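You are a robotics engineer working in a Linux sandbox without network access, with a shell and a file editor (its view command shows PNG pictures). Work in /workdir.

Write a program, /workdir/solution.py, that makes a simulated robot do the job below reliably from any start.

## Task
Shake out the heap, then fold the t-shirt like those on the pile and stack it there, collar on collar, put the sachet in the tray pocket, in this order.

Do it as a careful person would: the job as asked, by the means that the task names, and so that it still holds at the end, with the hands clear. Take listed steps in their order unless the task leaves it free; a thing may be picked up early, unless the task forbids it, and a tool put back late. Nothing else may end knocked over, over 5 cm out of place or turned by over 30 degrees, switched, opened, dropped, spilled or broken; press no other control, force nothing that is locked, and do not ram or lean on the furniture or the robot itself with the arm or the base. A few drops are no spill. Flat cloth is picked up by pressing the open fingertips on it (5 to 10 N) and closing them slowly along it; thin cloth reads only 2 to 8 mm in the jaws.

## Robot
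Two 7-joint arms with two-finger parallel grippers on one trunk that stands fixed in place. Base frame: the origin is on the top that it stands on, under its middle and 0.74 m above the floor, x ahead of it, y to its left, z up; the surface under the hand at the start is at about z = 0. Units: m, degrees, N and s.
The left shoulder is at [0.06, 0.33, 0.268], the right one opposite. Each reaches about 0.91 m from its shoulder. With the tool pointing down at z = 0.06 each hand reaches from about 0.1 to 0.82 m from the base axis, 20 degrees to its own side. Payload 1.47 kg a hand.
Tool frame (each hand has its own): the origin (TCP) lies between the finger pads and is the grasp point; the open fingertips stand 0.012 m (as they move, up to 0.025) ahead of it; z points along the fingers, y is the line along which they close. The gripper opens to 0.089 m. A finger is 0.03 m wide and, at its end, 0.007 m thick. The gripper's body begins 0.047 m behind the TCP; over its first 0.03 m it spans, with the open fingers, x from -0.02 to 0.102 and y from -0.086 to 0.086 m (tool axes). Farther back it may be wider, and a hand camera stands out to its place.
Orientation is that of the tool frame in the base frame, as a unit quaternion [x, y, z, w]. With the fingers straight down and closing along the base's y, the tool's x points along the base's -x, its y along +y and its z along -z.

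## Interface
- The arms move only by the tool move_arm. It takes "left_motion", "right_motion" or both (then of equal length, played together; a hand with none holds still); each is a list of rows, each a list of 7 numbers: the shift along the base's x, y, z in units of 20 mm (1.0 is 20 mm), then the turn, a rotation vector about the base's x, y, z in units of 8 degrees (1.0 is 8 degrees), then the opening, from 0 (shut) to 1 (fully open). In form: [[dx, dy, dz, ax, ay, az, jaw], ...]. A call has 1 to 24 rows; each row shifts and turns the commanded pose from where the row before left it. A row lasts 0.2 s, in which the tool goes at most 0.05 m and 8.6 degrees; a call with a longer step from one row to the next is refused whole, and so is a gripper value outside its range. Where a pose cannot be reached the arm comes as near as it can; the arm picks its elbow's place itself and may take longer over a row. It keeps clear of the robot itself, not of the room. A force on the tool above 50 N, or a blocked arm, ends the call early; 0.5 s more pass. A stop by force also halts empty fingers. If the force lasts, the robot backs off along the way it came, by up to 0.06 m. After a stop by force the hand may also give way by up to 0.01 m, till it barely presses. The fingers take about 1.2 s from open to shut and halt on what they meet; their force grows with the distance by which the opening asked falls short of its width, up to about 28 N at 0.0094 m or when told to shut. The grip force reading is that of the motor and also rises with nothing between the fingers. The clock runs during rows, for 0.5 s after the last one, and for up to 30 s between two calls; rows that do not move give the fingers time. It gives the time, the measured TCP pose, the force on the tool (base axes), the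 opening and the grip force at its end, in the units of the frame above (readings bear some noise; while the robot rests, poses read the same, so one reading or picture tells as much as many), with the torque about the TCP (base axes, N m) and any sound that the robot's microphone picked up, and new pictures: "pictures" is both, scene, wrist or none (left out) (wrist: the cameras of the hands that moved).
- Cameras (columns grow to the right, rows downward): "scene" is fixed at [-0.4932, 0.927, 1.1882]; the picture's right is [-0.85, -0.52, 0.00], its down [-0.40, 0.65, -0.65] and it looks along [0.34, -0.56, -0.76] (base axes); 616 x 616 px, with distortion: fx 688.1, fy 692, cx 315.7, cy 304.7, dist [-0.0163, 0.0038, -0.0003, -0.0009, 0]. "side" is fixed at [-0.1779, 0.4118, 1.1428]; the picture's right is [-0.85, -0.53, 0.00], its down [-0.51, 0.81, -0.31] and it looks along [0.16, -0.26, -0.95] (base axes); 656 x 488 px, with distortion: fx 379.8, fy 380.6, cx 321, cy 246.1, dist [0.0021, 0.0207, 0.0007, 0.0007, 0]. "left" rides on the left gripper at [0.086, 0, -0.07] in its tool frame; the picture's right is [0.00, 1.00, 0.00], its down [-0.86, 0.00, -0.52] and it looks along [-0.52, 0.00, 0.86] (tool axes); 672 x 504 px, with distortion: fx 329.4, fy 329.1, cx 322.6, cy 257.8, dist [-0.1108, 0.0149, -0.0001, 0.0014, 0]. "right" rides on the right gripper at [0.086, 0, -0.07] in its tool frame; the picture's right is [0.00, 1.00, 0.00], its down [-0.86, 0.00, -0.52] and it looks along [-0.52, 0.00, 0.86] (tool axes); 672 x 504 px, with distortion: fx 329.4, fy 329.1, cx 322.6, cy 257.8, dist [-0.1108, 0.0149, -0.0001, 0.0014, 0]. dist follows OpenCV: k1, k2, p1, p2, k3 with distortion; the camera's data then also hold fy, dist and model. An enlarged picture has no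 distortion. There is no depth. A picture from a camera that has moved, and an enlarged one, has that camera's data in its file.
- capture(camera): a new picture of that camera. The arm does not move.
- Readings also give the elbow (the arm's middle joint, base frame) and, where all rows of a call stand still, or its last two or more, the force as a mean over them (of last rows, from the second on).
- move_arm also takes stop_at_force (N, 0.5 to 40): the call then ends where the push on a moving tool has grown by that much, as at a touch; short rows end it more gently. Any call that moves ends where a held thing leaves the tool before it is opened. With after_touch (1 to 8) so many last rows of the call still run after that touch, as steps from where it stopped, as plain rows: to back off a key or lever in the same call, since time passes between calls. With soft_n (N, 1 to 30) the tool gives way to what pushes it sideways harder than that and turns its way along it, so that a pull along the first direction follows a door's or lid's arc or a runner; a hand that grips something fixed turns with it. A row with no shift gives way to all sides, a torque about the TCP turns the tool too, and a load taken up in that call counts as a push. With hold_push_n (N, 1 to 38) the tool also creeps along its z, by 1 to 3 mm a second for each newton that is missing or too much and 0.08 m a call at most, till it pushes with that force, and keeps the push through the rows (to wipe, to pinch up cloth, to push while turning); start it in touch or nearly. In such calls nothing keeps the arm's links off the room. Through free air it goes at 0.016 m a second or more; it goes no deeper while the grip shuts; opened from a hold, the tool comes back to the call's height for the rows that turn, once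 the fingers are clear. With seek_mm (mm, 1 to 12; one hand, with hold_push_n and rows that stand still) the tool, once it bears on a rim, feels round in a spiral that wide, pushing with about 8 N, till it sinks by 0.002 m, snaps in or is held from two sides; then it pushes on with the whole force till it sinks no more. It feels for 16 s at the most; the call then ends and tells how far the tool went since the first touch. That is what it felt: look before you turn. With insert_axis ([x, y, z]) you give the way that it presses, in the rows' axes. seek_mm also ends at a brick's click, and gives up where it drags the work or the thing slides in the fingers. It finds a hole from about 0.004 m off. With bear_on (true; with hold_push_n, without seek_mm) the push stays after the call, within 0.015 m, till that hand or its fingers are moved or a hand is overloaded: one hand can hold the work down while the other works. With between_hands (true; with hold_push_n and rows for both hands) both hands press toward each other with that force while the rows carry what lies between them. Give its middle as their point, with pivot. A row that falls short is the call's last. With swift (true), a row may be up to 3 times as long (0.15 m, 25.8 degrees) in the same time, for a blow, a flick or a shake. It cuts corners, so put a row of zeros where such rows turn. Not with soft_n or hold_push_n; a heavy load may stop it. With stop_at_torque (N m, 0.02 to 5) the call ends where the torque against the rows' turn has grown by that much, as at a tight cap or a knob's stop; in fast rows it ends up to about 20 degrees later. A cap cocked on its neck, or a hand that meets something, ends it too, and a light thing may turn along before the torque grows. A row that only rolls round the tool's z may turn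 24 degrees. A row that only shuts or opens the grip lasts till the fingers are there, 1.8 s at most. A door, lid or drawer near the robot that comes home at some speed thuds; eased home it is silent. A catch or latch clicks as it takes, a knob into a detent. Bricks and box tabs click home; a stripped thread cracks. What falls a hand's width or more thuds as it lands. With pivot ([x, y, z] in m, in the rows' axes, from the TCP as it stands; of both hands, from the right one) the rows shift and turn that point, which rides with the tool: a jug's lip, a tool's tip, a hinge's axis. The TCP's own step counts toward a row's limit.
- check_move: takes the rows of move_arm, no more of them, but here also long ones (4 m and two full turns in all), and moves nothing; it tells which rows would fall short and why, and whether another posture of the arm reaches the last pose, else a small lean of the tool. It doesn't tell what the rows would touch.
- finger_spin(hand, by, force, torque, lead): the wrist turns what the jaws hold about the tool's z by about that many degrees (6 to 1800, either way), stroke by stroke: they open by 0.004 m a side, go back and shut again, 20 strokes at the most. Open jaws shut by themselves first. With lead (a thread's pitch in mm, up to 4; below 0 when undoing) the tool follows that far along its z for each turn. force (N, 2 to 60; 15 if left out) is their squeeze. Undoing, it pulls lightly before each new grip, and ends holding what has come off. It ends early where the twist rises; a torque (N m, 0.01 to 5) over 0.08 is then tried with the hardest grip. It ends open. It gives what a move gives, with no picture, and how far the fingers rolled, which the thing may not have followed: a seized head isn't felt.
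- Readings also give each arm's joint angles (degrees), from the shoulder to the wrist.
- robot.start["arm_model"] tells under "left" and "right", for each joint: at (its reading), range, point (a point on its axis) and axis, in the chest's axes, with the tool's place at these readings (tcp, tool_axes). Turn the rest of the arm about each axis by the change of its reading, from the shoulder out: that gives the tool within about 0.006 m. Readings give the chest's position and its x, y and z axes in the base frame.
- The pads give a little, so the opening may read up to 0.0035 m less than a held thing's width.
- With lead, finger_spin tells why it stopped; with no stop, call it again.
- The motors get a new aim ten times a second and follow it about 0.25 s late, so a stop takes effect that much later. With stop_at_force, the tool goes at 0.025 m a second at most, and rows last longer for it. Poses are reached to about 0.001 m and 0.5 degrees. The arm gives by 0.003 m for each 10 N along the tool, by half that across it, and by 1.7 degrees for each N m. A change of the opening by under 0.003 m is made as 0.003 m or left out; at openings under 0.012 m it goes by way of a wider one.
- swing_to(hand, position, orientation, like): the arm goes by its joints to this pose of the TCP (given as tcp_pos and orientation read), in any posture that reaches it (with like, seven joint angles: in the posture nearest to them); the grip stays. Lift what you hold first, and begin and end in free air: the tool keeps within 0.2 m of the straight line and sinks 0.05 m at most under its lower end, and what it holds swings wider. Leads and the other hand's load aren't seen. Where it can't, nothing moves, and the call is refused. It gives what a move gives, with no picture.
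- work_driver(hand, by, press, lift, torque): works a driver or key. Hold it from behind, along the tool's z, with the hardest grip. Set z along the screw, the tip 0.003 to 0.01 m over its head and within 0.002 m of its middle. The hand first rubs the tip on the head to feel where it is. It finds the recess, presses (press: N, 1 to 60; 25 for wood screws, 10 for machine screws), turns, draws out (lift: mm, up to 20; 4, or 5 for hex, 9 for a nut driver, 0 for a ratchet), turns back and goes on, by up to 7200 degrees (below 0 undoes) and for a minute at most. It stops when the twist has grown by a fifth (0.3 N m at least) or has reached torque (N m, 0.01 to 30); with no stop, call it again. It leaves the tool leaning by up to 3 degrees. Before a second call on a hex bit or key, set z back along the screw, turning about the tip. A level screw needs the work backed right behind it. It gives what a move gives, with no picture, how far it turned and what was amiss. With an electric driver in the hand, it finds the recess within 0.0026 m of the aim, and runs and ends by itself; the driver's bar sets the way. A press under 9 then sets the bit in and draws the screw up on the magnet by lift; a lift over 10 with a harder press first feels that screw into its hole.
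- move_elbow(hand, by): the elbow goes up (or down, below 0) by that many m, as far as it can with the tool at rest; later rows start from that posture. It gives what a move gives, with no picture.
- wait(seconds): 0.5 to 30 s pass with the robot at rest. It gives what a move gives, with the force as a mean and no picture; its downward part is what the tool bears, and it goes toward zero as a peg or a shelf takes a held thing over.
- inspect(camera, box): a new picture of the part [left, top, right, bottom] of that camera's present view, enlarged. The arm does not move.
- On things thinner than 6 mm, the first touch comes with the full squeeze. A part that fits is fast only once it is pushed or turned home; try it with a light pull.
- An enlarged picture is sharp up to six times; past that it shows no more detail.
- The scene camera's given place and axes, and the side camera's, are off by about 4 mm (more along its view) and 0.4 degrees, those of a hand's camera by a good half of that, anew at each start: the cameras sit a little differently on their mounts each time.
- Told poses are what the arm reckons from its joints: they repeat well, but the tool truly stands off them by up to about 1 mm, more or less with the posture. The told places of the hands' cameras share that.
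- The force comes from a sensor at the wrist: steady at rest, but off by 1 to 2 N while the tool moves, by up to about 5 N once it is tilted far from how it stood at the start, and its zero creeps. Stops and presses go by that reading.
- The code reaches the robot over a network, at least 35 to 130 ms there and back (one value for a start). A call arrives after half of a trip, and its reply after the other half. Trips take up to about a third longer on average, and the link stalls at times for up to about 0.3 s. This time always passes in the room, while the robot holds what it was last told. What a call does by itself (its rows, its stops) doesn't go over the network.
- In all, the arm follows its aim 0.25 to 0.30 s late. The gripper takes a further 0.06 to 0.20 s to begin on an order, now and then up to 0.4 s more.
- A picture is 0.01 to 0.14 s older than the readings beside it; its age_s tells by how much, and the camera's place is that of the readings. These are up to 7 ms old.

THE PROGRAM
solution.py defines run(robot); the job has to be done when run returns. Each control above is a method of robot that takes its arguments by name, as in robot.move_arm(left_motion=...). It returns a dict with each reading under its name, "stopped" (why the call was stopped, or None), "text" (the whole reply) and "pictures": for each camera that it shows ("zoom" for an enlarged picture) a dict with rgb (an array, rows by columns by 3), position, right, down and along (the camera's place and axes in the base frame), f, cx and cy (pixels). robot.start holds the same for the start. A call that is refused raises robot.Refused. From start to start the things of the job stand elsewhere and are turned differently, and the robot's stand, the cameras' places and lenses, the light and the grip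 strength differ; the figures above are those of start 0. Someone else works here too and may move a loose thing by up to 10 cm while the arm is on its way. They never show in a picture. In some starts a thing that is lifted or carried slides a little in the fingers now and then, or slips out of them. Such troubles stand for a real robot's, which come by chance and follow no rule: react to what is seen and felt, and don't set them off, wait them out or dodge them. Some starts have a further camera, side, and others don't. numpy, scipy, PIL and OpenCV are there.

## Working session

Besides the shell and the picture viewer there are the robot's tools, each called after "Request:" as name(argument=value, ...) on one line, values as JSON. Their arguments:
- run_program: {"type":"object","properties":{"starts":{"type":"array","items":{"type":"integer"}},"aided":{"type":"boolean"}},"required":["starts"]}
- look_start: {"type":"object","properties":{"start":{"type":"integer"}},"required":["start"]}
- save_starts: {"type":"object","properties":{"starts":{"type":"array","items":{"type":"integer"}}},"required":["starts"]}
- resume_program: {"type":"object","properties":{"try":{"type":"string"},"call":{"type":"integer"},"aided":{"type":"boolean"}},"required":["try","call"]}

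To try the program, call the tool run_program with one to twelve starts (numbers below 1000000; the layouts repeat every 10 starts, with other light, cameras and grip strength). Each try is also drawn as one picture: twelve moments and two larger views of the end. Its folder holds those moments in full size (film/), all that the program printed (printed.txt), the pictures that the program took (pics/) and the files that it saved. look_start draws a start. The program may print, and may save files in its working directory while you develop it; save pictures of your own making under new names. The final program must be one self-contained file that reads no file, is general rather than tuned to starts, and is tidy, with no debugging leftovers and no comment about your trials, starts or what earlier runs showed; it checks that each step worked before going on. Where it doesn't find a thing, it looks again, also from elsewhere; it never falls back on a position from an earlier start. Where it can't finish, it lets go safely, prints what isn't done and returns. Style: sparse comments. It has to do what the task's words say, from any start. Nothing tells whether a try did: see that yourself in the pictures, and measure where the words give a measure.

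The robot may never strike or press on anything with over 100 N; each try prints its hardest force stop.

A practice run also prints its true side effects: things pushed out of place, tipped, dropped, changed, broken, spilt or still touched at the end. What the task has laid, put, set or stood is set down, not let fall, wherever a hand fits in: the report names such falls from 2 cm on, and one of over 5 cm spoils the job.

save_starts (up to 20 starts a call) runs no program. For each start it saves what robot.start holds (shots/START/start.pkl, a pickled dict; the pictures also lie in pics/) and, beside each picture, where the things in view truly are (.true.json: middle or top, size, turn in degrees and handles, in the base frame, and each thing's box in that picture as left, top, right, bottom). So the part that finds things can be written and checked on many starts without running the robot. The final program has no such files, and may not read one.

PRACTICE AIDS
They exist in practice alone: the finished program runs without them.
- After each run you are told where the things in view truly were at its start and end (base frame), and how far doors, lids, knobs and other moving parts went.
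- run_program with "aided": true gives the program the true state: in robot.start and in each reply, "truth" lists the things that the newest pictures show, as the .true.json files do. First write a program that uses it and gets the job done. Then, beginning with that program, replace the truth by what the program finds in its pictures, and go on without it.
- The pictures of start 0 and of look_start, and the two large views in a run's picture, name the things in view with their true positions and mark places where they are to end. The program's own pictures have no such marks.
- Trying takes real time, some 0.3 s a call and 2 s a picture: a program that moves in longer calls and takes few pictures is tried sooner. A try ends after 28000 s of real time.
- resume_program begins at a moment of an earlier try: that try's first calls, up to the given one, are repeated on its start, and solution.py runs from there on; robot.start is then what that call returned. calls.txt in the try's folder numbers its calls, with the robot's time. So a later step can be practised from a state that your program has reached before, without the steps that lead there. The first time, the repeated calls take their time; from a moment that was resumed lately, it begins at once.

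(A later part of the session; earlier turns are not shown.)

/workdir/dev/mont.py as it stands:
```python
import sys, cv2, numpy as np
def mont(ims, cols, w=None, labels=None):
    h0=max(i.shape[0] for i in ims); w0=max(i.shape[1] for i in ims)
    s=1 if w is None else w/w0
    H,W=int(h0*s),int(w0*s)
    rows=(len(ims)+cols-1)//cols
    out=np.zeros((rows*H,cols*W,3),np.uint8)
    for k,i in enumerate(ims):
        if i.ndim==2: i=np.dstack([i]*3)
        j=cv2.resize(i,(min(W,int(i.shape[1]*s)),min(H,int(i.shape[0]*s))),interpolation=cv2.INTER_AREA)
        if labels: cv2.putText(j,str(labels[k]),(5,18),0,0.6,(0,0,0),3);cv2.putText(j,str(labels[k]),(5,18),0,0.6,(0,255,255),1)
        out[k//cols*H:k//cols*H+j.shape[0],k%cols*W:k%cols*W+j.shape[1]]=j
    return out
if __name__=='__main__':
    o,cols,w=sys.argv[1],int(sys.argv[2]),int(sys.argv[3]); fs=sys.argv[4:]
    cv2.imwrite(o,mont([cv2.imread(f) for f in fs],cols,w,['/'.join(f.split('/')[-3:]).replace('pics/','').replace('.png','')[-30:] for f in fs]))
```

```bash
cd /workdir && head -c 29000 dev/parts/c_job.py
```

```text
# ---------------------------------------------------------------- the job

MIDDLE = 0.03
CLEARING = np.array([0.42, MIDDLE])
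INSET = 0.045


def nearer_hand(at):
    return 'left' if at[1] > 0 else 'right'


class Job:
    def __init__(self, robot):
        self.arms = Arms(robot)
        self.pile = None
        self.shaken = False
        self.lays = 0

    def overview(self):
        self.arms.place({hand: self.arms.viewpoint([0.34, MIDDLE + 0.13 * side, 0], 0.52) for hand, side in SIDE.items()})
        return [self.arms.picture(hand) for hand in SIDE]

    def see_shirt(self, z=0.004, pics=None):
        plan = Plan(pics or self.overview(), Frame((0, 0)), (0.07, 0.76), (-0.5, 0.56), z)
        mask = plan.garment((abs(self.pile.frame.local(plan.xy)) > 0.16).any(-1))
        if mask is None:
            raise Failed('the t-shirt is not in sight')
        return plan, mask

    def see_pile(self, near):
        for _ in range(3):
            pics = [self.arms.look('left', [*near, 0.04], 0.38, 180, 8)]
            pile = find_folded(pics, near, 0.04, 0)
            if pile is None:
                return None
            near, off = pile.frame.origin, np.linalg.norm(pile.frame.origin - near)
            if off < 0.04:
                break
        pics.append(self.arms.look('left', [*near, 0.04], 0.36, 180, 35))
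        z = level(pics, pile.frame, (0.09, 0.07), np.arange(0.01, 0.13, 0.002))
        pile = find_folded(pics[:1], near, z - 0.006, 0) or pile
        show('pile', pile.plan, pile.mask, [pile.frame(0)], [(pile.frame(-0.1), pile.frame(0.1))], vars(pile))  #dbg
        pile.z = z + 0.006
        return pile if pile.fill > 0.85 else None

    def survey(self):
        self.arms.wall = min(find_wall(self.overview()), 0.72)
        log('wall', self.arms.wall)  #dbg
        for near in ((0.17, 0.55), (0.35, 0.65), (0.2, 0.75), (0.42, 0.42)):
            self.pile = self.see_pile(np.array(near))
            if self.pile:
                return
        raise Failed('no pile of folded shirts is in sight')

    def floor(self, at, margin=0.0):
        """The height of what lies at a place, or within the margin of it."""
        a, b = self.pile.frame.local(at[:2])
        if abs(a) < self.pile.length / 2 + margin and abs(b) < self.pile.width / 2 + margin:
            return self.pile.z
        return 0.008 if -0.21 - margin < a < 0.14 + margin and abs(b) < 0.125 + margin else 0.0

    def carry(self, hand, to, yaw=None, pitch=0.0):
        """Takes a held thing round the arm's base to above a place, low over what lies between."""
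        arms = self.arms
        here = arms.position(hand)
        first, last = arms.polar(hand, here), arms.polar(hand, to, yaw)
        if yaw is None:
            last[2] = first[2]
        path = []
        for share in np.linspace(0, 1, 2 + int(np.linalg.norm(to - here[:2]) / 0.04)):
            bearing, distance, twist = first + share * (last - first)
            at = arms.chains[hand].points[0, :2] + distance * unit(bearing)
            path.append(([*at, max(self.floor(at, 0.09) + 0.052, here[2] * (1 - share))], tool(bearing + twist, pitch)))
        arms.go({hand: path}, speed=0.2)

    def set_down(self, hand, floor):
        """Lowers what the hand holds until it rests on something; gives the hand's height over the floor."""
        arms = self.arms
        x, y, z = arms.position(hand)
        arms.go({hand: [([x, y, min(z, floor + 0.052)],)]}, speed=0.1)
        arms.go({hand: [([x, y, floor + 0.015],)]}, speed=0.012, stop_at_force=2.5)
        return arms.position(hand)[2] - floor

    def let_go(self):
        """Sets down what is held, in the clear middle of the table, and lifts the hands."""
        arms = self.arms
        held = [hand for hand in SIDE if arms.holds(hand)]
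        try:
            if len(held) == 2:
                arms.go({hand: [([*arms.position(hand)[:2], 0.045],)] for hand in held})
            elif held:
                self.open_up([OTHER[held[0]]])
                arms.park(OTHER[held[0]])
                self.carry(held[0], CLEARING)
                self.set_down(held[0], 0)
        except Failed as failure:
            print('Letting go where the hands are:', failure)
        self.open_up(SIDE)

    def open_up(self, hands):
        arms = self.arms
        arms.go({hand: [(None, None, max(arms.jaw[hand], arms.width(hand) + 0.02))] for hand in hands})
        arms.rise(hands, max(self.floor(arms.position(hand), 0.15) for hand in hands) if self.pile else 0)

    # ------------------------------------------------------------ shaking out

    def lift_and_shake(self, yaws):
        """Hangs the gripped shirt between the hands, shakes it, and gives the hands' distance when it is taut."""
        arms = self.arms
        left, right = arms.position('left')[:2], arms.position('right')[:2]
        span, turn = np.linalg.norm(left - right), wrap(heading(left - right), 90)
        paths = {hand: [] for hand in SIDE}
        for hand, side in SIDE.items():
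            bearing, _, twist = arms.polar(hand, arms.position(hand))
            for share, height in ((0.1, 0.1), (0.4, 0.22), (0.7, 0.3), (0.9, 0.37), (1, 0.5)):
                middle = (1 - share) * (left + right) / 2 + share * np.array([0.26, MIDDLE])
                at = middle + side * span / 2 * unit(turn + share * (90 - turn))
                paths[hand].append(([*at, height], tool((1 - share) * (bearing + twist) + share * yaws[hand])))
        arms.go(paths)
        arms.check_hold(SIDE)

        def stretch():
            self.sweep(yaws, 0.62, [(0.26, 0.5)], speed=0.05, stop_at_force=3)
            return arms.position('left')[1] - arms.position('right')[1]

        self.sweep(yaws, stretch() - 0.04, [(0.26, 0.5)])
        arms.play({hand: [[0, 0, dz, 0, 0, 0, 0] for dz in (-0.09, 0.09) * 2] for hand in SIDE}, swift=True)
        self.shaken = True
        return stretch() - 0.012

    def sweep(self, yaws, span, path, **options):
        """Moves both hands side by side through places (x, z)."""
        self.arms.go({hand: [([x, MIDDLE + side * span / 2, z], tool(yaws[hand])) for x, z in path]
                      for hand, side in SIDE.items()}, **options)
        self.arms.check_hold(SIDE)

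    def spread_by_ends(self, plan, mask, hem, skip):
        """Spreads the shirt from two of its ends; tells whether it shows two that the hands can take."""
        arms = self.arms
        if plan.area(mask) < 0.05:
            x, y = plan.xy[mask].mean(0)
            plan, mask = self.see_shirt(0.012, [arms.look(nearer_hand((x, y)), [min(x, 0.36), max(y - 0.03, -0.28), 0], 0.5)])
            tabs = sorted(find_tabs(plan, mask), key=lambda tab: -tab.size)[:3]
            pairs = sorted(permutations(tabs, 2), key=lambda pair: pair[1].at[1] - pair[0].at[1])
        else:
            # What trailed last hung lowest and is a true corner; its neighbours lie a hem's length from it.
            tabs = find_tabs(plan, mask)
            corner = min(tabs, key=lambda tab: (np.linalg.norm(tab.at - hem.frame(*hem.corners[1])) if hem else tab.at[0])
                         + 0.05 * (not tab.size))
            pairs = [pair for pair in permutations(tabs, 2) if any(tab is corner for tab in pair)
                     and not (hem and all(hem.frame.local(tab.at)[0] > -0.06 for tab in pair))]
            pairs.sort(key=lambda pair: abs(np.linalg.norm(pair[0].at - pair[1].at) - 1.7 * self.pile.width)
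                       + 0.01 * max(arms.polar(hand, tab.at)[1] for hand, tab in zip(SIDE, pair)))
        choices = []
        for left, right in sorted(pairs, key=lambda pair: not all(tab.size for tab in pair)):
            yaw = wrap(right.out + 90, 180, 180)
            grips = {'right': (right.at, right.out + 180, max(yaw, 190) if right.at[1] < -0.3 else yaw),
                     'left': (left.at, left.out + 180, wrap(left.out + 90, 200, 180))}
            if np.linalg.norm(left.at - right.at) > 0.15 and left.at[1] > right.at[1] - 0.1 and arms.can_pinch(grips):
                choices.append(grips)
        if len(choices) <= skip:
            return False
        show('ends', plan, mask, [t.at for t in tabs], [(at - 0.0225 * unit(o), at + 0.0225 * unit(o)) for at, o, _ in choices[skip].values()], choices[skip])  #dbg
        arms.pinch(choices[skip], keep=0)
        yaws, end = {'left': 180, 'right': 180}, arms.wall - 0.145
        span = self.lift_and_shake(yaws)
        log('span', span)  #dbg
        self.sweep(yaws, span, [(end - 0.435, 0.47), (end - 0.395, 0.41), (end - 0.285, 0.29), (end - 0.035, 0.055), (end, 0.036)])
        self.open_up(SIDE)
        return True

    def spread_by_hem(self, hem):
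        """Lifts the shirt by its hem and lays it on its chest, so fast that the sleeves have no time to droop under it.

        Tells whether the hands can take the hem that way round.
        """
        arms, turn = self.arms, wrap(hem.frame.turn + 180 * hem.face_up)
        grips, yaws = {}, {}
        for hand, side in SIDE.items():
            sign = -side if hem.face_up else side
            at = hem.frame(*hem.corners[sign] - [0.012, sign * 0.018])
            twist = OUTSIDE[hand] + turn - arms.polar(hand, at)[0]
            yaws[hand] = OUTSIDE[hand if 12 < twist < 348 else OTHER[hand]]
            grips[hand] = at, hem.frame.turn + 180, yaws[hand] + turn
        log('hem grips', grips, arms.can_pinch(grips))  #dbg
        if abs(turn) > 105 or not arms.can_pinch(grips):
            return False
        arms.pinch(grips, keep=0)
        span, end = self.lift_and_shake(yaws), arms.wall - 0.137
        log('span', span)  #dbg
        self.sweep(yaws, span, [(0.15, 0.47)])
        self.sweep(yaws, span, [(0.27, 0.40), (0.39, 0.32), (end - 0.095, 0.21), (end - 0.05, 0.08)], speed=0.745, swift=True)
        self.sweep(yaws, span, [(end, 0.036)])
        arms.release({hand: [0.042, 0, -0.004] for hand in SIDE}, 0.012)
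        return True

    def drag_out(self, plan, mask):
        """Draws the shirt out by one end, toward the middle of the table."""
        arms = self.arms
        ends = [(tab, hand) for tab in find_tabs(plan, mask) for hand in SIDE if 0.24 < arms.polar(hand, tab.at)[1] < 0.68]
        if not ends:
            raise Failed('the t-shirt is out of reach')
        tab, hand = min(ends, key=lambda end: arms.polar(end[1], end[0].at)[1] - 50 * end[0].size)
        log('drag out', hand, tab.at)  #dbg
        arms.park(OTHER[hand])
        arms.pinch({hand: (tab.at, tab.out + 180, wrap(tab.out + 90, arms.polar(hand, tab.at)[0] + 180, 180))}, keep=0)
        self.carry(hand, CLEARING)
        arms.go({hand: [([0.34, MIDDLE, 0.25],), ([0.25, MIDDLE, 0.47],), ([0.27, MIDDLE, 0.3],), ([0.54, MIDDLE, 0.045],)]})
        self.open_up([hand])

    def lies_spread(self, plan, mask, turn):
        """The shirt's outline, if it lies at full length with straight sides and the hem away from the robot."""
        body = outline(plan, mask, square_up(plan.xy[mask], turn, 0.58, 0.95))
        waist, neck = body.frame(body.hem - 0.05), body.frame(*collar(body.points, -1))
        log('collar', collar(body.points, -1))  #dbg
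        shirt = outline(plan, mask, Frame((waist + neck) / 2, heading(waist - neck)))
        sides = np.array([shirt.side(shirt.hem - np.arange(0.03, 0.21, 0.01), sign) for sign in (1, -1)]) / self.pile.width
        slope = max(shirt.end(sign * 0.12, -1) - shirt.neck for sign in (1, -1))
        shirt.sleeves = {sign: shirt.side(shirt.hem - np.arange(0.25, 0.38, 0.01), sign).max() / self.pile.width for sign in (1, -1)}
        shirt.narrowest = sides.mean(0).min()
        log('flat', dict(turn=shirt.frame.turn, mid=shirt.frame(shirt.hem), length=shirt.hem - shirt.neck, lo=sides.min(1), hi=sides.max(1), slope=slope, sleeves=shirt.sleeves, narrowest=shirt.narrowest, area=plan.area(mask)))  #dbg
        good = shirt.hem - shirt.neck > 1.81 * self.pile.length and abs(sides - BODY).max() < 0.14 and slope < 0.075
        return shirt if good and abs(wrap(shirt.frame.turn)) < 20 else None

    def ready(self, shirt, sleeves):
        """Whether the shirt is smooth, has its sleeves out that far and lies where the hands can fold it."""
        x, y = shirt.frame(shirt.hem)
        return (shirt.narrowest > 0.96 * BODY and min(shirt.sleeves.values()) > sleeves * SLEEVE
                and 0.06 < self.arms.wall - x < 0.13 and abs(y - MIDDLE) < 0.045 and abs(wrap(shirt.frame.turn)) < 9)

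    def smooth(self, shirt):
        """Slides the shirt aside by one sleeve and back by the other, which draws out creases and what is tucked under."""
        first = max(shirt.sleeves, key=shirt.sleeves.get)
        for sign, goal in ((first, Frame((self.arms.wall - 0.09, MIDDLE + 0.085 * first), -9 * first)),
                           (-first, Frame((self.arms.wall - 0.09, MIDDLE), 2 * -first))):
            hand, a = 'left' if sign > 0 else 'right', shirt.hem - 0.295
            b = sign * (shirt.side(a + np.array([-0.025, 0.025]), sign).min() - 0.022)
            log('pull', hand, shirt.frame(a, b), goal(-0.295, b))  #dbg
            self.arms.slide(hand, [(shirt.frame(a, b), OUTSIDE[hand] + shirt.frame.turn), (goal(-0.295, b), OUTSIDE[hand] + goal.turn)], 0.045)
            if sign == first:
                plan, mask = self.see_shirt()
                show('pulled', plan, mask)  #dbg
                shirt = self.lies_spread(plan, mask, goal.turn)
                if not shirt:
                    return

    def shake_out(self):
        failures = smoothings = by_hem = 0
        while self.lays < 24:
            try:
                plan, mask = self.see_shirt()
                hem = find_hem(plan, mask, self.pile.width)
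                show('spread', plan, mask, [hem.frame(*c) for c in hem.corners.values()] if hem else [], [], [plan.area(mask), hem and vars(hem)])  #dbg
                shirt = self.shaken and hem and not hem.face_up and abs(hem.frame.turn) < 25 and self.lies_spread(plan, mask, hem.frame.turn)
                if shirt and self.ready(shirt, max(0.93 - 0.04 * smoothings, 0.75)):
                    return shirt
                self.lays += 1
                if shirt and (smoothings + 1) % 3:
                    smoothings += 1
                    self.smooth(shirt)
                elif hem and failures < 2 and by_hem < 4 and self.spread_by_hem(hem):
                    smoothings, by_hem = smoothings + bool(shirt), by_hem + 1
                else:
                    by_hem = 0
                    if not self.spread_by_ends(plan, mask, hem, failures % 4 // 2):
                        self.drag_out(plan, mask)
                failures = 0
            except Failed as failure:
                print('Shaking out again:', failure)
                log('FAILED', failure)  #dbg
                failures += 1
                if failures > 7:
                    break
                self.let_go()
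        raise Failed('the t-shirt could not be spread flat')

    # ------------------------------------------------------------ folding

    def fold_side(self, shirt, sign):
        """Turns one side and its sleeve over the back."""
        arms, frame, half = self.arms, shirt.frame, self.pile.width / 2 + 0.004
        far, near = ('left', 'right') if sign > 0 else ('right', 'left')
        upper = shirt.points[shirt.points[:, 0] < shirt.hem - 0.24] * [1, sign]
        tip = np.percentile(upper[:, 1], 99.9)
        inner = {far: (shirt.hem - 0.025, shirt.side(shirt.hem - 0.025, sign) - 0.032),
                 near: (upper[upper[:, 1] > tip - 0.025, 0].mean(), tip - 0.036)}
        inward = frame.turn - sign * 90
        log('side', sign, inner)  #dbg
        arms.pinch({hand: (frame(a, sign * (v + 0.0225)), inward, frame.turn) for hand, (a, v) in inner.items()}, swivel={far: 30})
        paths = {}
        for hand, (a, v) in inner.items():
            start, end = sign * frame.local(arms.position(hand)[:2])[1], 2 * half + 0.01 - v
            paths[hand] = [([*frame(a, sign * (start + end + (start - end) * np.cos(t)) / 2),
                             0.028 + 0.75 * (v - half) * np.sin(t) + 0.017 * t / np.pi], tool(frame.turn))
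                           for t in np.linspace(0, np.pi, 7)[1:]]
        arms.go(paths, speed=0.15)
        arms.check_hold(paths)
        log('wads', [arms.width(hand) for hand in paths])  #dbg
        arms.release({hand: [*0.045 * unit(inward), -0.005] for hand in paths}, 0.016)
        shirt = outline(*self.see_shirt(0.008), frame)
        edge = shirt.side(np.linspace(shirt.hem - 0.02, shirt.neck + 0.07, 8), sign)
        show('side', shirt.plan, shirt.mask, [], [(frame(-0.25, sign * half), frame(0.25, sign * half))], edge - half)  #dbg
        if abs(edge - half).max() > 0.025:
            raise Failed('a side fold is not straight')
        return shirt

    def fold_across(self, strip):
        """Turns the collar half over the hem half."""
        arms = self.arms
        strip = outline(strip.plan, strip.mask, square_up(strip.plan.xy[strip.mask], strip.frame.turn, 0.15, 0.95))
        frame, inner = strip.frame, strip.neck + 0.057
        offset = self.pile.width / 2 - 0.024
        log('across', frame.turn, frame(strip.hem), frame(strip.neck))  #dbg
        arms.pinch({hand: (frame(inner - 0.0275, side * offset), frame.turn, OUTSIDE[hand] + frame.turn)
                    for hand, side in SIDE.items()}, 0.055)
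        end = inner + 2 * self.pile.length - 0.11
        paths = {}
        for hand, side in SIDE.items():
            start = frame.local(arms.position(hand)[:2])[0]
            paths[hand] = [([*frame((start + end + (start - end) * np.cos(t)) / 2, side * offset),
                             0.028 + 0.12 * np.sin(t) + 0.035 * t / np.pi], tool(OUTSIDE[hand] + frame.turn, 0, side * 10 * t / np.pi))
                           for t in np.linspace(0, np.pi, 9)[1:]]
        arms.go(paths, speed=0.15)
        arms.check_hold(SIDE)
        log('wads', [arms.width(hand) for hand in paths])  #dbg
        arms.release({hand: [*0.05 * unit(frame.turn), -0.005] for hand in SIDE}, 0.017, 0.03)
        return self.see_packet(self.overview(), frame(strip.hem - 0.1), frame.turn)

    def see_packet(self, pics, near, turn):
        """The folded shirt on the table, if it is like those on the pile."""
        packet, pile = find_folded(pics, near, 0.015, turn), self.pile
        if packet: show('packet', packet.plan, packet.mask, [packet.frame(0)], [(packet.frame(-0.1), packet.frame(0.1))], vars(packet))  #dbg
        if not (packet and abs(packet.width - pile.width) < 0.018 and abs(packet.length - pile.length) < 0.018
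                and packet.fill > 0.88 and packet.out < 0.012):
            raise Failed('the folded t-shirt is not neat')
        return packet

    # ------------------------------------------------------------ stacking

    def bring_to_pile(self, packet):
        """Slides the folded shirt over the table until it lies in line before the pile."""
        arms, pile = self.arms, self.pile
        arms.park('right')
        for _ in range(3):
            a, b = pile.frame.local(packet.frame.origin)
            if abs(a - 0.3) < 0.03 and abs(b) < 0.015 and abs(packet.frame.turn - pile.frame.turn) < 5:
                return packet
            press = -np.sign(b) * (packet.width / 2 - 0.025)
            stops = [pile.frame(0.3, press - 0.26)] * bool(b < -0.3) + [pile.frame(0.3, press)]
            arms.slide('left', [(packet.frame(0, press), packet.frame.turn + 270)] + [(at, pile.frame.turn + 270) for at in stops],
                       thickness=0.014)
            packet = self.see_packet([arms.look('left', [*pile.frame(0.3), 0.015], 0.36, 180, 8)], pile.frame(0.36), pile.frame.turn)
        raise Failed('the folded t-shirt does not slide to the pile')

    def stack(self, packet):
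        """Draws the folded shirt by its fold up onto the pile."""
        arms, pile = self.arms, self.pile
        arms.pinch({'left': (packet.frame(-packet.length / 2 + 0.0105), packet.frame.turn, packet.frame.turn + 270)}, keep=0.3, floor=0.002)
        front = pile.length / 2
        steps = [(front + 0.04, 0.065), (front - 0.01, 0.075), (-front + 0.055, 0.075), (-front + 0.03, 0.055), (-front + 0.025, 0.042)]
        arms.go({'left': [([*pile.frame(a), pile.z + z], tool(pile.frame.turn + 270)) for a, z in steps]}, speed=0.12)
        arms.check_hold(['left'])
        self.open_up(['left'])
        top = self.see_pile(pile.frame.origin)
        log('stacked', top and (pile.frame.local(top.frame.origin), top.frame.turn - pile.frame.turn, top.z))  #dbg
        cv2.imwrite('d99_oblique.jpg', np.asarray(arms.look('left', [*pile.frame.origin, 0.06], 0.28, 180, 50)['rgb'])[40:400, 150:510, ::-1])  #dbg
        self.pile = top or pile

    def put_shirt(self):
        for _ in range(4):
            shirt = self.shake_out()
            try:
                for sign in (-1, 1):
                    shirt = self.fold_side(shirt, sign)
                return self.stack(self.bring_to_pile(self.fold_across(shirt)))
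            except Failed as failure:
                print('Folding again:', failure)
                log('FAILED', failure)  #dbg
                self.let_go()
        raise Failed('the t-shirt could not be folded and stacked')

    # ------------------------------------------------------------ the sachet

    def see_pocket(self):
        """The pocket, and a picture from straight above it."""
        for _ in range(2):
            frame = self.pile.frame
            pic = self.arms.look('left', [*frame(-self.pile.length / 2 - 0.05, 0.02), 0], 0.36, frame.turn)
            pocket = find_pocket(pic, self.pile, 0.026)
            if pocket: show('pocket', pocket.plan, pocket.mask, [pocket.frame(0), pocket.frame(INSET)], [], vars(pocket))  #dbg
            if pocket and pocket.length > 0.1 and pocket.depth > 0.05:
                return pocket, pic
            self.survey()
        raise Failed('the tray pocket is not in sight')

    def see_sachet(self, near):
        for at in (near, CLEARING, (0.14, -0.12), (0.42, -0.22), (0.14, 0.14), (0.42, 0.35), (0.2, 0.6), (0.42, 0.7)):
            hand = nearer_hand(at)
            pic = self.arms.look(hand, [*at, 0], 0.42, 180, 25 if at[0] < 0.25 else 0)
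            sachet = self.spot_sachet(pic)
            if sachet:
                return sachet
        raise Failed('the sachet is not in sight')

    def spot_sachet(self, pic):
        for floor in (self.pile.z, 0.008, 0.0):
            sachet = find_sachet(pic, floor + 0.012)
            if sachet and (self.floor(sachet.at) == floor or floor == 0):
                show('sachet', sachet.plan, sachet.mask, [sachet.at], [(sachet.at, sachet.at + 0.035 * unit(sachet.turn))], vars(sachet))  #dbg
                return sachet
        return None

    @staticmethod
    def grip_pose(sachet, across, pitch, back=0.0):
        """The pose whose fingertips flank the sachet just over its floor, or stand back from there along the fingers."""
        orientation = tool(sachet.turn + across, pitch)
        height = (0.009 if across % 180 else 0.013) + 0.015 * abs(np.sin(np.radians(pitch)))
        return [*sachet.at, sachet.z - 0.001] - orientation.apply([0, 0, height + back]), orientation

    def reach_for(self, sachet):
        """Brings a hand over the sachet: if it can, the left one, closing along its length as the pocket needs."""
        arms, hand = self.arms, nearer_hand(sachet.at + [0, 0.05])
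        ways = [(h, across, pitch) for h in (hand, OTHER[hand]) for pitch in (0, 12, -12, -24) for across in (90, 270, 0, 180)]
        for hand, across, pitch in ways:
            poses = [self.grip_pose(sachet, across, pitch, back) for back in (0.1, 0)]
            if 15 < arms.polar(hand, sachet.at, sachet.turn + across)[2] < 345 and all(arms.reaches(hand, *pose) for pose in poses):
                try:
                    arms.park(OTHER[hand])
                    arms.place({hand: self.grip_pose(sachet, across, pitch, 0.14)})
                    if arms.can_go(hand, poses):
                        return hand, across, pitch
                except Failed:
                    continue
        raise Failed('the sachet is out of reach')

    def take(self, sachet):
        arms = self.arms
        hand, across, pitch = self.reach_for(sachet)
        log('take', hand, across, pitch)  #dbg
        for back in (0.1, 0.05, 0.05, 0.05):
            arms.go({hand: [self.grip_pose(sachet, across, pitch, back)]})
            seen = find_sachet(arms.picture(hand), sachet.z)
            log('hover', seen and vars(seen))  #dbg
            if not seen or np.linalg.norm(seen.at - sachet.at) > 0.04:
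                raise Failed('the sachet has moved')
            seen.turn = wrap(seen.turn, sachet.turn, 180)
            sachet, off = seen, np.linalg.norm(seen.at - sachet.at) + 0.0005 * abs(seen.turn - sachet.turn)
            if back < 0.1 and off < 0.005:
                break
        arms.go({hand: [self.grip_pose(sachet, across, pitch, 0.032)]}, speed=0.1)
        if arms.go({hand: [self.grip_pose(sachet, across, pitch)]}, speed=0.025, stop_at_force=4):
            raise Failed('a finger came down on something')
        arms.go({hand: [(None, None, 0)]})
        log('grip', arms.width(hand))  #dbg
        arms.check_hold([hand])
        return hand, across, pitch

    def lay_in(self, pocket):
        """Sets the sachet in the left hand down in the pocket, as near its middle as the arm reaches well."""
        arms = self.arms
        b = next((b for b in np.arange(0, pocket.length / 2 - 0.06, 0.01) if arms.polar('left', pocket.frame(INSET, b))[1] > 0.26), 0.05)
        self.carry('left', pocket.frame(INSET, b), pocket.frame.turn)
        arms.check_hold(['left'])
        seen = find_pocket(arms.picture('left'), self.pile, 0.026)
        if seen: show('pocket2', seen.plan, seen.mask, [seen.frame(0), pocket.frame(0)], [], vars(seen))  #dbg
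        if seen and seen.length > 0.8 * pocket.length and abs(seen.frame.local(pocket.frame(0, b))[0]) > 0.008:
            raise Failed('the tray has moved')
        height = self.set_down('left', 0.008)
        log('height', height)  #dbg
        if height > 0.034:
            raise Failed('the sachet does not sink into the pocket')

    def put_sachet(self):
        near = np.array([0.14, -0.12])
        for _ in range(10):
            try:
                pocket, pic = self.see_pocket()
                sachet = self.spot_sachet(pic) or self.see_sachet(near)
                corners = pocket.frame.local(Frame(sachet.at, sachet.turn)(
                    np.array([1, 1, -1, -1]) * sachet.length / 2, np.array([1, -1, 1, -1]) * sachet.width / 2))
                if (abs(corners - [INSET, 0]) < [INSET - 0.005, pocket.length / 2 - 0.005]).all():
                    log('in pocket', pocket.frame.local(sachet.at), wrap(sachet.turn - pocket.frame.turn, 90, 180))  #dbg
                    return
                near = sachet.at
                hand, across, pitch = self.take(sachet)
                if hand == 'left' and across % 180 and pitch == 0:
                    self.lay_in(pocket)
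                else:
                    self.carry(hand, CLEARING, pitch=pitch)
                    self.arms.check_hold([hand])
                    self.set_down(hand, 0)
                    near = CLEARING
                self.open_up([hand])
            except Failed as failure:
                print('Taking the sachet again:', failure)
                log('FAILED', failure)  #dbg
                self.let_go()
        raise Failed('the sachet could not be put in the pocket')


def run(robot):
    job = Job(robot)
    steps = [('finding the pile', job.survey), ('folding and stacking the t-shirt', job.put_shirt),
             ('putting the sachet in the pocket', job.put_sachet)]
    for k, (_, step) in enumerate(steps):
        try:
            step()
        except Failed as failure:
            print(f'Not done: {", ".join(name for name, _ in steps[k:])} ({failure}).')
            return
    print('Done.')
```

```bash
cd /workdir && cat dev/parts/dbg.py dev/build.py dev/nosachet.py dev/x1.py dev/x2.py dev/seq.py dev/dm.py; ls; ls tries | tail -30
```

```text
import time, pickle, warnings
warnings.simplefilter('ignore')
np.set_printoptions(precision=3, suppress=True, linewidth=200)
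COUNT = [0, 0]
BUDGET = [260]
def variant():
    L = open('/workdir/dev/queue.txt').read().split()
    open('/workdir/dev/queue.txt', 'w').write(' '.join(L[1:]))
    print('variant', L[0]); log('variant', L[0]); return L[0]
def fmt(x):
    if isinstance(x, dict): return '{' + ', '.join(f'{k}: {fmt(v)}' for k, v in x.items() if k not in ('plan', 'mask', 'points', 'side', 'end')) + '}'
    if isinstance(x, (list, tuple)): return '[' + ', '.join(map(fmt, x)) + ']'
    if isinstance(x, (float, np.floating)): return f'{x:.3f}'
    if isinstance(x, Frame): return f'F({x.origin} {x.turn:.1f})'
    return str(x)
def log(*a, name='log.txt'):
    for n in {name, 'trace.txt'}:
        with open(n, 'a') as f: print(f'@{COUNT[0]}', *map(fmt, a), file=f)
def trace(name, k, r, dt):
    COUNT[0] += 1
    msg = f"{name} t={r.get('t')} real={dt:.1f}" + (f" STOP={r['stopped'][:110]}" if r.get('stopped') else '') + (r['text'][:150] if name == 'check_move' else '')
    for h in ('left', 'right'):
        if 'left_tcp_pos' in r and (h + '_motion' in k or k.get('hand') == h):
            msg += f"\n     {h[0]} {r[h+'_tcp_pos']} w={r[h+'_gripper_width']} g={r[h+'_grip_force']} F={r[h+'_ft_force']} q={[round(q) for q in r[h+'_joint angles']]}"
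    if r.get('sound'): msg += f" SOUND {r['sound']}"
    log(msg, name='trace.txt')
    if name == 'capture':
        for t in r.get('truth', []):
            if 'own_corners' in t: log('   TRUTH', {k: v for k, v in t.items() if k not in ('name', 'box')}, name='trace.txt')
def show(name, plan, mask=None, pts=(), lines=(), note=''):
    COUNT[1] += 1
    rgb = np.nanmean([np.where(s, r, np.nan) for r, s in plan.views], 0)
    im = np.ascontiguousarray(np.nan_to_num(np.moveaxis(rgb, 0, -1))[:, :, ::-1].clip(0, 255).astype(np.uint8))
    if mask is not None: cv2.drawContours(im, cv2.findContours(mask.astype(np.uint8), cv2.RETR_EXTERNAL, cv2.CHAIN_APPROX_NONE)[0], -1, (0, 255, 255), 1)
    px = lambda p: tuple(int(round(x)) for x in ((plan.frame.local(p) - [plan.a[0], plan.b[0]]) / plan.step)[::-1])
    for p in pts: cv2.circle(im, px(p), 4, (0, 0, 255), -1)
    for p, q in lines: cv2.line(im, px(p), px(q), (0, 255, 0), 1)
    if mask is not None and mask.any():
        i, j = np.nonzero(mask); m = 45
        im = im[max(i.min() - m, 0):i.max() + m, max(j.min() - m, 0):j.max() + m]
    cv2.imwrite(f'd{COUNT[1]:02d}_{name}.jpg', im[::-1, ::-1])
    log(f'd{COUNT[1]:02d}', name, note)
import sys,re
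P='/workdir/dev/parts/'
a,b,c,d=(open(P+f).read() for f in ('a_vision.py','b_arms.py','c_job.py','dbg.py'))
mode=sys.argv[1]
if mode=='final':
    s=''.join(l for l in (a+b+c).splitlines(True) if not l.rstrip().endswith('#dbg'))
else:
    s=a+'\n'+d+b+c
    if len(sys.argv)>2: s+='\n\n'+open(sys.argv[2]).read()
compile(s,'s','exec')
open('/workdir/solution.py','w').write(s); print(len(s.splitlines()),'lines')
def run(robot):
    job = Job(robot)
    BUDGET[0] = 210
    try:
        job.survey(); job.put_shirt(); print('stacked')
    except (Failed, SystemExit) as e:
        print('END', e)
def snap(job, name, at, z=0.02):
    pic = job.arms.look('left', [*at, z], 0.34, 180, 8)
    f = find_folded([pic], at, z, 0)
    show(name, f.plan, f.mask, [f.frame(0)], [], vars(f))
    return f
def final(job):
    p = job.pile
    snap(job, 'top', p.frame.origin, 0.06)
    pic = job.arms.look('left', [*p.frame.origin, 0.06], 0.28, 180, 50)
    cv2.imwrite('d90_oblique.jpg', np.asarray(pic['rgb'])[:, :, ::-1])
def grab(job, packet):
    job.arms.pinch({'left': (packet.frame(-packet.length / 2 + 0.0105), packet.frame.turn, packet.frame.turn + 270)}, keep=0.3, floor=0.002)
def hang(job, packet):
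    arms, pile = job.arms, job.pile
    a0 = packet.frame.local(arms.position('left')[:2])[0]
    arms.go({'left': [([*packet.frame(a0 + 0.12 * (1 - np.cos(t))), 0.03 + 0.22 * np.sin(t)],) for t in np.radians([30, 60, 90])] + [([*packet.frame(a0 + 0.1), 0.3],)]}, speed=0.15)
    front = pile.length / 2
    arms.go({'left': [([*pile.frame(front + 0.1), 0.3], tool(pile.frame.turn + 270)), ([*pile.frame(front + 0.02), pile.z + 0.215],)]}, speed=0.2)
    arms.call('wait', seconds=1)
    path = []
    for t in np.radians([80, 65, 50, 35, 20, 10]):
        r = 0.185 + 0.016 * (1 - t / 1.57)
        path.append(([*pile.frame(front - r * np.cos(t)), pile.z + 0.03 + r * np.sin(t)],))
    path.append(([*pile.frame(-front + 0.025), pile.z + 0.042],))
    arms.go({'left': path}, speed=0.12)
    job.open_up(['left'])
def climb(job):
    arms, pile = job.arms, job.pile
    front = pile.length / 2
    steps = [(front + 0.04, 0.065), (front - 0.01, 0.075), (-front + 0.055, 0.075), (-front + 0.03, 0.055), (-front + 0.025, 0.042)]
    arms.go({'left': [([*pile.frame(a), pile.z + z], tool(pile.frame.turn + 270)) for a, z in steps]}, speed=0.12)
    job.open_up(['left'])
def slide(job, packet, goal, force=6):
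    arms = job.arms
    b = packet.width / 2 - 0.025
    at = packet.frame(0, b)
    arms.place({'left': ([min(at[0], 0.54), at[1], 0.15], tool(packet.frame.turn + 270))})
    arms.go({'left': [([*at, 0.08],), ([*at, 0.028],)]})
    arms.play({'left': [[0] * 6 + [OPEN]] * 10}, hold_push_n=force)
    log('touch', arms.position('left'), arms.now['left_ft_force'])
    n = 22
    step = (goal(0, b) - arms.position('left')[:2]) / n
    arms.play({'left': [[*step, 0, 0, 0, (goal.turn - packet.frame.turn) / n, OPEN]] * n}, hold_push_n=force)
    log('slid', arms.position('left'))
    arms.rise(['left'])
def run(robot):
    v = variant()
    job = Job(robot); arms = job.arms
    arms.wall = 0.698
    job.pile = pile = SimpleNamespace(frame=Frame([0.151, 0.581], 4.8), width=0.179, length=0.226, z=0.042)
    packet = SimpleNamespace(frame=Frame([0.566, 0.025], -1.6), width=.173, length=.226)
    if v == 'hang':
        arms.park('right'); grab(job, packet); hang(job, packet)
    if v == 'slide':
        arms.park('right')
        goal = Frame(pile.frame(0.29), pile.frame.turn)
        slide(job, packet, goal)
        packet = snap(job, 'slid', goal.origin)
        if np.linalg.norm(packet.frame.origin - goal.origin) > 0.05: return
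        grab(job, packet); climb(job)
    final(job)
def state(job):
    plan, mask = job.see_shirt()
    hem = find_hem(plan, mask, 1.75 * job.pile.width)
    show('spread', plan, mask, find_corners(plan, mask), [], [hem and vars(hem)])
    flat = outline(plan, mask, square_up(plan.xy[mask], hem.frame.turn if hem else 0, 0.55, 0.95))
    log(flat.frame, [flat.side(flat.hem - np.arange(0.25, 0.38, 0.01), sign).max() for sign in (1, -1)], plan.area(mask))
    return flat
def pull(job, flat, sign, by):
    hand = 'left' if sign > 0 else 'right'
    a = flat.hem - 0.30
    b = min(flat.side(a + d, sign) for d in (-0.025, 0.025)) - 0.022
    at = flat.frame(a, sign * b)
    log('pull', at)
    yaw = OUTSIDE[hand] + flat.frame.turn
    job.arms.slide(hand, [(at, yaw), (at + [0.0, sign * by], yaw)], 0.045)
def run(robot):
    v = variant()
    job = Job(robot); arms = job.arms
    arms.wall = 0.698
    job.pile = pile = SimpleNamespace(frame=Frame([0.151, 0.581], 4.8), width=0.179, length=0.226, z=0.042)
    pull(job, state(job), 1, 0.12)
    pull(job, state(job), -1, 0.12)
    state(job)
import cv2,glob,sys,re
import numpy as np
sys.path.insert(0,'/workdir/dev')
from mont import mont
pat,cols,w=sys.argv[1],int(sys.argv[2]),int(sys.argv[3])
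def pad(f):
    im=cv2.imread(f); s=min(1,560/im.shape[0],600/im.shape[1]); im=cv2.resize(im,None,fx=s,fy=s); c=np.zeros((560,600,3),np.uint8); c[:im.shape[0],:im.shape[1]]=im[:560,:600]; return c
ims=[];lab=[]
for p in sys.argv[4:]:
  for d in sorted(glob.glob('/workdir/runs/'+p)):
    for f in sorted(glob.glob(d+'/d*.jpg')):
        if re.search(pat,f.split('/')[-1]): ims.append(pad(f)); lab.append(d.split('start')[1]+f.split('/')[-1][:-4])
cv2.imwrite('/workdir/view/a.jpg',mont(ims,cols,w,lab)); print(len(ims))
import sys,glob,os,re,cv2
sys.path.insert(0,'/workdir/dev')
from mont import mont
pre,pat,cols,w=sys.argv[1],sys.argv[2],int(sys.argv[3]),int(sys.argv[4])
fs=[f for d in sorted(glob.glob('/workdir/runs/'+pre+'*')) for f in sorted(glob.glob(d+'/d*.jpg')) if re.search(pat,os.path.basename(f))]
cv2.imwrite('/workdir/view/a.jpg',mont([cv2.imread(f) for f in fs],cols,w,[f.split('/')[-2].split('start')[1]+' '+os.path.basename(f)[1:-4] for f in fs]))
print(len(fs))
dev
pics
runs
shots
solution.py
start0
viewls: cannot access 'tries': No such file or directory
```

```bash
cd /workdir && ls runs | tail -12; ls runs/025_start72; tail -40 runs/025_start72/trace.txt | cut -c1-220; cat runs/025_start72/printed.txt | tail -30 | cut -c1-400
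```

```text
023_start64
024_start64
025_start70
025_start71
025_start72
025_start73
025_start74
025_start75
025_start76
025_start77
025_start78
025_start79
calls.txt
d01_pile.jpg
d02_spread.jpg
d03_ends.jpg
d04_spread.jpg
d05_spread.jpg
d06_pulled.jpg
d07_spread.jpg
d08_pulled.jpg
d09_spread.jpg
d10_side.jpg
d11_side.jpg
d12_packet.jpg
d13_packet.jpg
d14_pile.jpg
d99_oblique.jpg
film
film.png
log.txt
pics
printed.txt
solution.py
trace.txt
     l [0.5168, 0.1303, 0.1504] w=0.0888 g=0.1 F=[-0.2, -0.7, 0.5] q=[23, 10, 0, 117, 0, 52, 118]
@119 move_arm t=233.3 real=6.8
     l [0.517, 0.1309, 0.0286] w=0.0888 g=0.1 F=[-0.5, -0.6, 0.8] q=[24, 24, 0, 122, 0, 34, 117]
@120 move_arm t=235.5 real=27.7
     l [0.517, 0.1306, 0.0226] w=0.0892 g=0.5 F=[-0.7, -0.9, 5.5] q=[24, 24, 0, 122, 0, 33, 117]
@121 move_arm t=239.9 real=48.0
     l [0.4702, 0.6339, 0.0208] w=0.0896 g=0.9 F=[-0.5, -3.0, 6.4] q=[-24, 27, -12, 119, 10, 35, 46]
@122 move_arm t=241.4 real=15.4
     l [0.4689, 0.6346, 0.1571] w=0.0888 g=0.1 F=[0.0, -0.8, 0.0] q=[-21, 12, -16, 114, 4, 54, 50]
@123 swing_to t=244.3 real=7.4
     l [0.4683, 0.5651, 0.2734] w=0.0888 g=0.0 F=[0.7, -1.2, 0.0] q=[-32, -14, -2, 132, 18, 45, -45]
@124 capture t=None real=1.3
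@124    TRUTH {centre: [0.455, 0.563, 0.014], corners: [[0.359, 0.653, 0.020], [0.369, 0.468, 0.020], [0.569, 0.484, 0.022], [0.554, 0.650, 0.018]], top_z: 0.038, own_corners: [[0.536, 0.595, 0.015], [0.528, 0.532, 0.006
@124 d13 packet {frame: F([0.467 0.561] 1.1), width: 0.194, length: 0.233, z: 0.015, fill: 0.936, out: 0.002, motif: [-0.069  0.   ]}
@125 swing_to t=247.2 real=3.2
     l [0.3617, 0.5593, 0.1526] w=0.0888 g=0.1 F=[0.1, -0.5, -0.2] q=[-41, -13, 3, 145, 3, 46, 51]
@126 move_arm t=248.6 real=5.9
     l [0.3614, 0.5588, 0.0329] w=0.0452 g=0.0 F=[0.0, -0.9, 0.7] q=[-40, 5, 2, 150, 5, 22, 48]
@127 move_arm t=257.0 real=101.1
     l [0.3687, 0.56, 0.0293] w=0.0072 g=6.7 F=[-0.1, 0.1, 6.0] q=[-39, 7, 2, 149, 4, 22, 50]
@128 move_arm t=261.0 real=45.7
     l [0.0789, 0.5655, 0.0871] w=0.0064 g=4.3 F=[0.7, -0.7, 0.3] q=[-66, -37, -25, 172, -22, 44, 20]
@129 move_arm t=262.2 real=11.6
     l [0.0788, 0.5656, 0.0871] w=0.0264 g=0.0 F=[0.0, -0.5, 0.0] q=[-66, -37, -25, 173, -22, 44, 20]
@130 move_arm t=263.8 real=7.2
     l [0.0789, 0.5655, 0.2086] w=0.0852 g=0.1 F=[0.0, -1.1, 0.3] q=[-64, -52, -18, 158, -15, 72, 19]
@131 swing_to t=266.7 real=3.2
     l [0.1708, 0.5667, 0.3184] w=0.0888 g=0.1 F=[0.7, -1.2, 0.3] q=[-82, -49, -3, 145, 21, 82, -86]
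@132 capture t=None real=1.4
@132    TRUTH {centre: [0.166, 0.563, 0.063], corners: [[0.074, 0.477, 0.066], [0.265, 0.471, 0.063], [0.273, 0.645, 0.046], [0.076, 0.654, 0.063]], top_z: 0.086, own_corners: [[0.260, 0.587, 0.060], [0.246, 0.530, 0.054
@133 swing_to t=268.6 real=2.4
     l [0.2772, 0.5629, 0.2706] w=0.0888 g=0.0 F=[-0.2, -0.5, 0.1] q=[-45, -29, 0, 136, -3, 75, -44]
@134 capture t=None real=1.4
@134    TRUTH {centre: [0.166, 0.563, 0.063], corners: [[0.074, 0.477, 0.066], [0.265, 0.471, 0.063], [0.273, 0.645, 0.046], [0.076, 0.654, 0.063]], top_z: 0.086, own_corners: [[0.260, 0.587, 0.060], [0.246, 0.530, 0.054
@134 d14 pile {frame: F([0.166 0.563] -1.6), width: 0.185, length: 0.238, z: 0.068, fill: 0.929, out: 0.001, motif: [-0.069  0.001]}
@134 stacked [[-0.004 -0.003], -1.405, 0.080]
@135 swing_to t=270.3 real=1.8
     l [0.28, 0.5662, 0.2012] w=0.0888 g=0.0 F=[-0.5, -0.8, 0.0] q=[-38, -15, -1, 136, -12, 74, -34]
@136 capture t=None real=1.5
@136    TRUTH {centre: [0.166, 0.563, 0.063], corners: [[0.074, 0.477, 0.066], [0.265, 0.471, 0.063], [0.273, 0.645, 0.046], [0.076, 0.654, 0.063]], top_z: 0.086, own_corners: [[0.260, 0.587, 0.060], [0.246, 0.530, 0.054
stacked
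```

```bash
cd /workdir && for s in 70 72 74 76 78; do echo == $s; grep -n "TRUTH" runs/025_start$s/trace.txt | tail -3 | cut -c1-900; done; python - <<'E'
import cv2,glob,sys
sys.path.insert(0,'dev')
from mont import mont
fs=[f for s in (70,72,74,76,78) for f in [sorted(glob.glob(f'runs/025_start{s}/d*pile.jpg'))[0],sorted(glob.glob(f'runs/025_start{s}/d*pile.jpg'))[-1],f'runs/025_start{s}/d99_oblique.jpg']]
cv2.imwrite('view/a.jpg',mont([cv2.imread(f) for f in fs],6,300,[f.split('start')[1] for f in fs]))
E
```

```text
== 70
439:@167    TRUTH {centre: [0.158, 0.543, 0.062], corners: [[0.055, 0.623, 0.061], [0.064, 0.451, 0.055], [0.266, 0.456, 0.071], [0.259, 0.633, 0.070]], top_z: 0.081, own_corners: [[0.248, 0.575, 0.062], [0.247, 0.519, 0.065], [0.185, 0.599, 0.067], [0.207, 0.540, 0.055]], lies_open: 0.260, neck: [0.266, 0.539, 0.051]}
443:@169    TRUTH {centre: [0.158, 0.543, 0.062], corners: [[0.055, 0.623, 0.061], [0.064, 0.451, 0.055], [0.266, 0.456, 0.071], [0.259, 0.633, 0.070]], top_z: 0.081, own_corners: [[0.248, 0.575, 0.062], [0.247, 0.519, 0.065], [0.185, 0.599, 0.067], [0.207, 0.540, 0.055]], lies_open: 0.260, neck: [0.266, 0.539, 0.051]}
449:@171    TRUTH {centre: [0.158, 0.543, 0.062], corners: [[0.055, 0.623, 0.061], [0.064, 0.451, 0.055], [0.266, 0.456, 0.071], [0.259, 0.633, 0.070]], top_z: 0.081, own_corners: [[0.248, 0.575, 0.062], [0.247, 0.519, 0.065], [0.185, 0.599, 0.067], [0.207, 0.540, 0.055]], lies_open: 0.260, neck: [0.266, 0.539, 0.051]}
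== 72
343:@132    TRUTH {centre: [0.166, 0.563, 0.063], corners: [[0.074, 0.477, 0.066], [0.265, 0.471, 0.063], [0.273, 0.645, 0.046], [0.076, 0.654, 0.063]], top_z: 0.086, own_corners: [[0.260, 0.587, 0.060], [0.246, 0.530, 0.054], [0.213, 0.572, 0.054], [0.136, 0.601, 0.055]], lies_open: 0.270, neck: [0.279, 0.559, 0.041]}
347:@134    TRUTH {centre: [0.166, 0.563, 0.063], corners: [[0.074, 0.477, 0.066], [0.265, 0.471, 0.063], [0.273, 0.645, 0.046], [0.076, 0.654, 0.063]], top_z: 0.086, own_corners: [[0.260, 0.587, 0.060], [0.246, 0.530, 0.054], [0.213, 0.572, 0.054], [0.136, 0.601, 0.055]], lies_open: 0.270, neck: [0.279, 0.559, 0.041]}
353:@136    TRUTH {centre: [0.166, 0.563, 0.063], corners: [[0.074, 0.477, 0.066], [0.265, 0.471, 0.063], [0.273, 0.645, 0.046], [0.076, 0.654, 0.063]], top_z: 0.086, own_corners: [[0.260, 0.587, 0.060], [0.246, 0.530, 0.054], [0.213, 0.572, 0.054], [0.136, 0.601, 0.055]], lies_open: 0.270, neck: [0.279, 0.559, 0.041]}
== 74
269:@102    TRUTH {centre: [0.151, 0.576, 0.064], corners: [[0.056, 0.660, 0.071], [0.067, 0.479, 0.061], [0.265, 0.498, 0.056], [0.264, 0.660, 0.053]], top_z: 0.095, own_corners: [[0.249, 0.599, 0.066], [0.231, 0.556, 0.064], [0.171, 0.607, 0.068], [0.110, 0.602, 0.065]], lies_open: 0.260, neck: [0.261, 0.580, 0.056]}
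273:@104    TRUTH {centre: [0.151, 0.576, 0.064], corners: [[0.056, 0.660, 0.071], [0.067, 0.479, 0.061], [0.265, 0.498, 0.056], [0.264, 0.660, 0.053]], top_z: 0.095, own_corners: [[0.249, 0.599, 0.066], [0.231, 0.556, 0.064], [0.171, 0.607, 0.068], [0.110, 0.602, 0.065]], lies_open: 0.260, neck: [0.261, 0.580, 0.056]}
279:@106    TRUTH {centre: [0.151, 0.576, 0.064], corners: [[0.056, 0.660, 0.071], [0.067, 0.479, 0.061], [0.265, 0.498, 0.056], [0.264, 0.660, 0.053]], top_z: 0.095, own_corners: [[0.249, 0.599, 0.066], [0.231, 0.556, 0.064], [0.171, 0.607, 0.068], [0.110, 0.602, 0.065]], lies_open: 0.260, neck: [0.261, 0.580, 0.056]}
== 76
306:@117    TRUTH {centre: [0.171, 0.570, 0.062], corners: [[0.070, 0.655, 0.068], [0.081, 0.477, 0.054], [0.273, 0.477, 0.056], [0.273, 0.658, 0.051]], top_z: 0.087, own_corners: [[0.261, 0.593, 0.062], [0.257, 0.531, 0.058], [0.206, 0.565, 0.054], [0.151, 0.585, 0.060]], lies_open: 0.270, neck: [0.287, 0.575, 0.051]}
310:@119    TRUTH {centre: [0.171, 0.570, 0.062], corners: [[0.070, 0.655, 0.068], [0.081, 0.477, 0.054], [0.273, 0.477, 0.056], [0.273, 0.658, 0.051]], top_z: 0.087, own_corners: [[0.261, 0.593, 0.062], [0.257, 0.531, 0.058], [0.206, 0.565, 0.054], [0.151, 0.585, 0.060]], lies_open: 0.270, neck: [0.287, 0.575, 0.051]}
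316:@121    TRUTH {centre: [0.171, 0.570, 0.062], corners: [[0.070, 0.655, 0.068], [0.081, 0.477, 0.054], [0.273, 0.477, 0.056], [0.273, 0.658, 0.051]], top_z: 0.087, own_corners: [[0.261, 0.593, 0.062], [0.257, 0.531, 0.058], [0.206, 0.565, 0.054], [0.151, 0.585, 0.060]], lies_open: 0.270, neck: [0.287, 0.575, 0.051]}
== 78
309:@118    TRUTH {centre: [0.192, 0.544, 0.062], corners: [[0.097, 0.633, 0.063], [0.098, 0.456, 0.065], [0.291, 0.446, 0.056], [0.292, 0.638, 0.047]], top_z: 0.086, own_corners: [[0.282, 0.575, 0.063], [0.285, 0.503, 0.058], [0.222, 0.587, 0.072], [0.214, 0.603, 0.059]], lies_open: 0.270, neck: [0.300, 0.530, 0.046]}
313:@120    TRUTH {centre: [0.192, 0.544, 0.062], corners: [[0.097, 0.633, 0.063], [0.098, 0.456, 0.065], [0.291, 0.446, 0.056], [0.292, 0.638, 0.047]], top_z: 0.086, own_corners: [[0.282, 0.575, 0.063], [0.285, 0.503, 0.058], [0.222, 0.587, 0.072], [0.214, 0.603, 0.059]], lies_open: 0.270, neck: [0.300, 0.530, 0.046]}
319:@122    TRUTH {centre: [0.192, 0.544, 0.062], corners: [[0.097, 0.633, 0.063], [0.098, 0.456, 0.065], [0.291, 0.446, 0.056], [0.292, 0.638, 0.047]], top_z: 0.086, own_corners: [[0.282, 0.575, 0.063], [0.285, 0.503, 0.058], [0.222, 0.587, 0.072], [0.214, 0.603, 0.059]], lies_open: 0.270, neck: [0.300, 0.530, 0.046]}
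```

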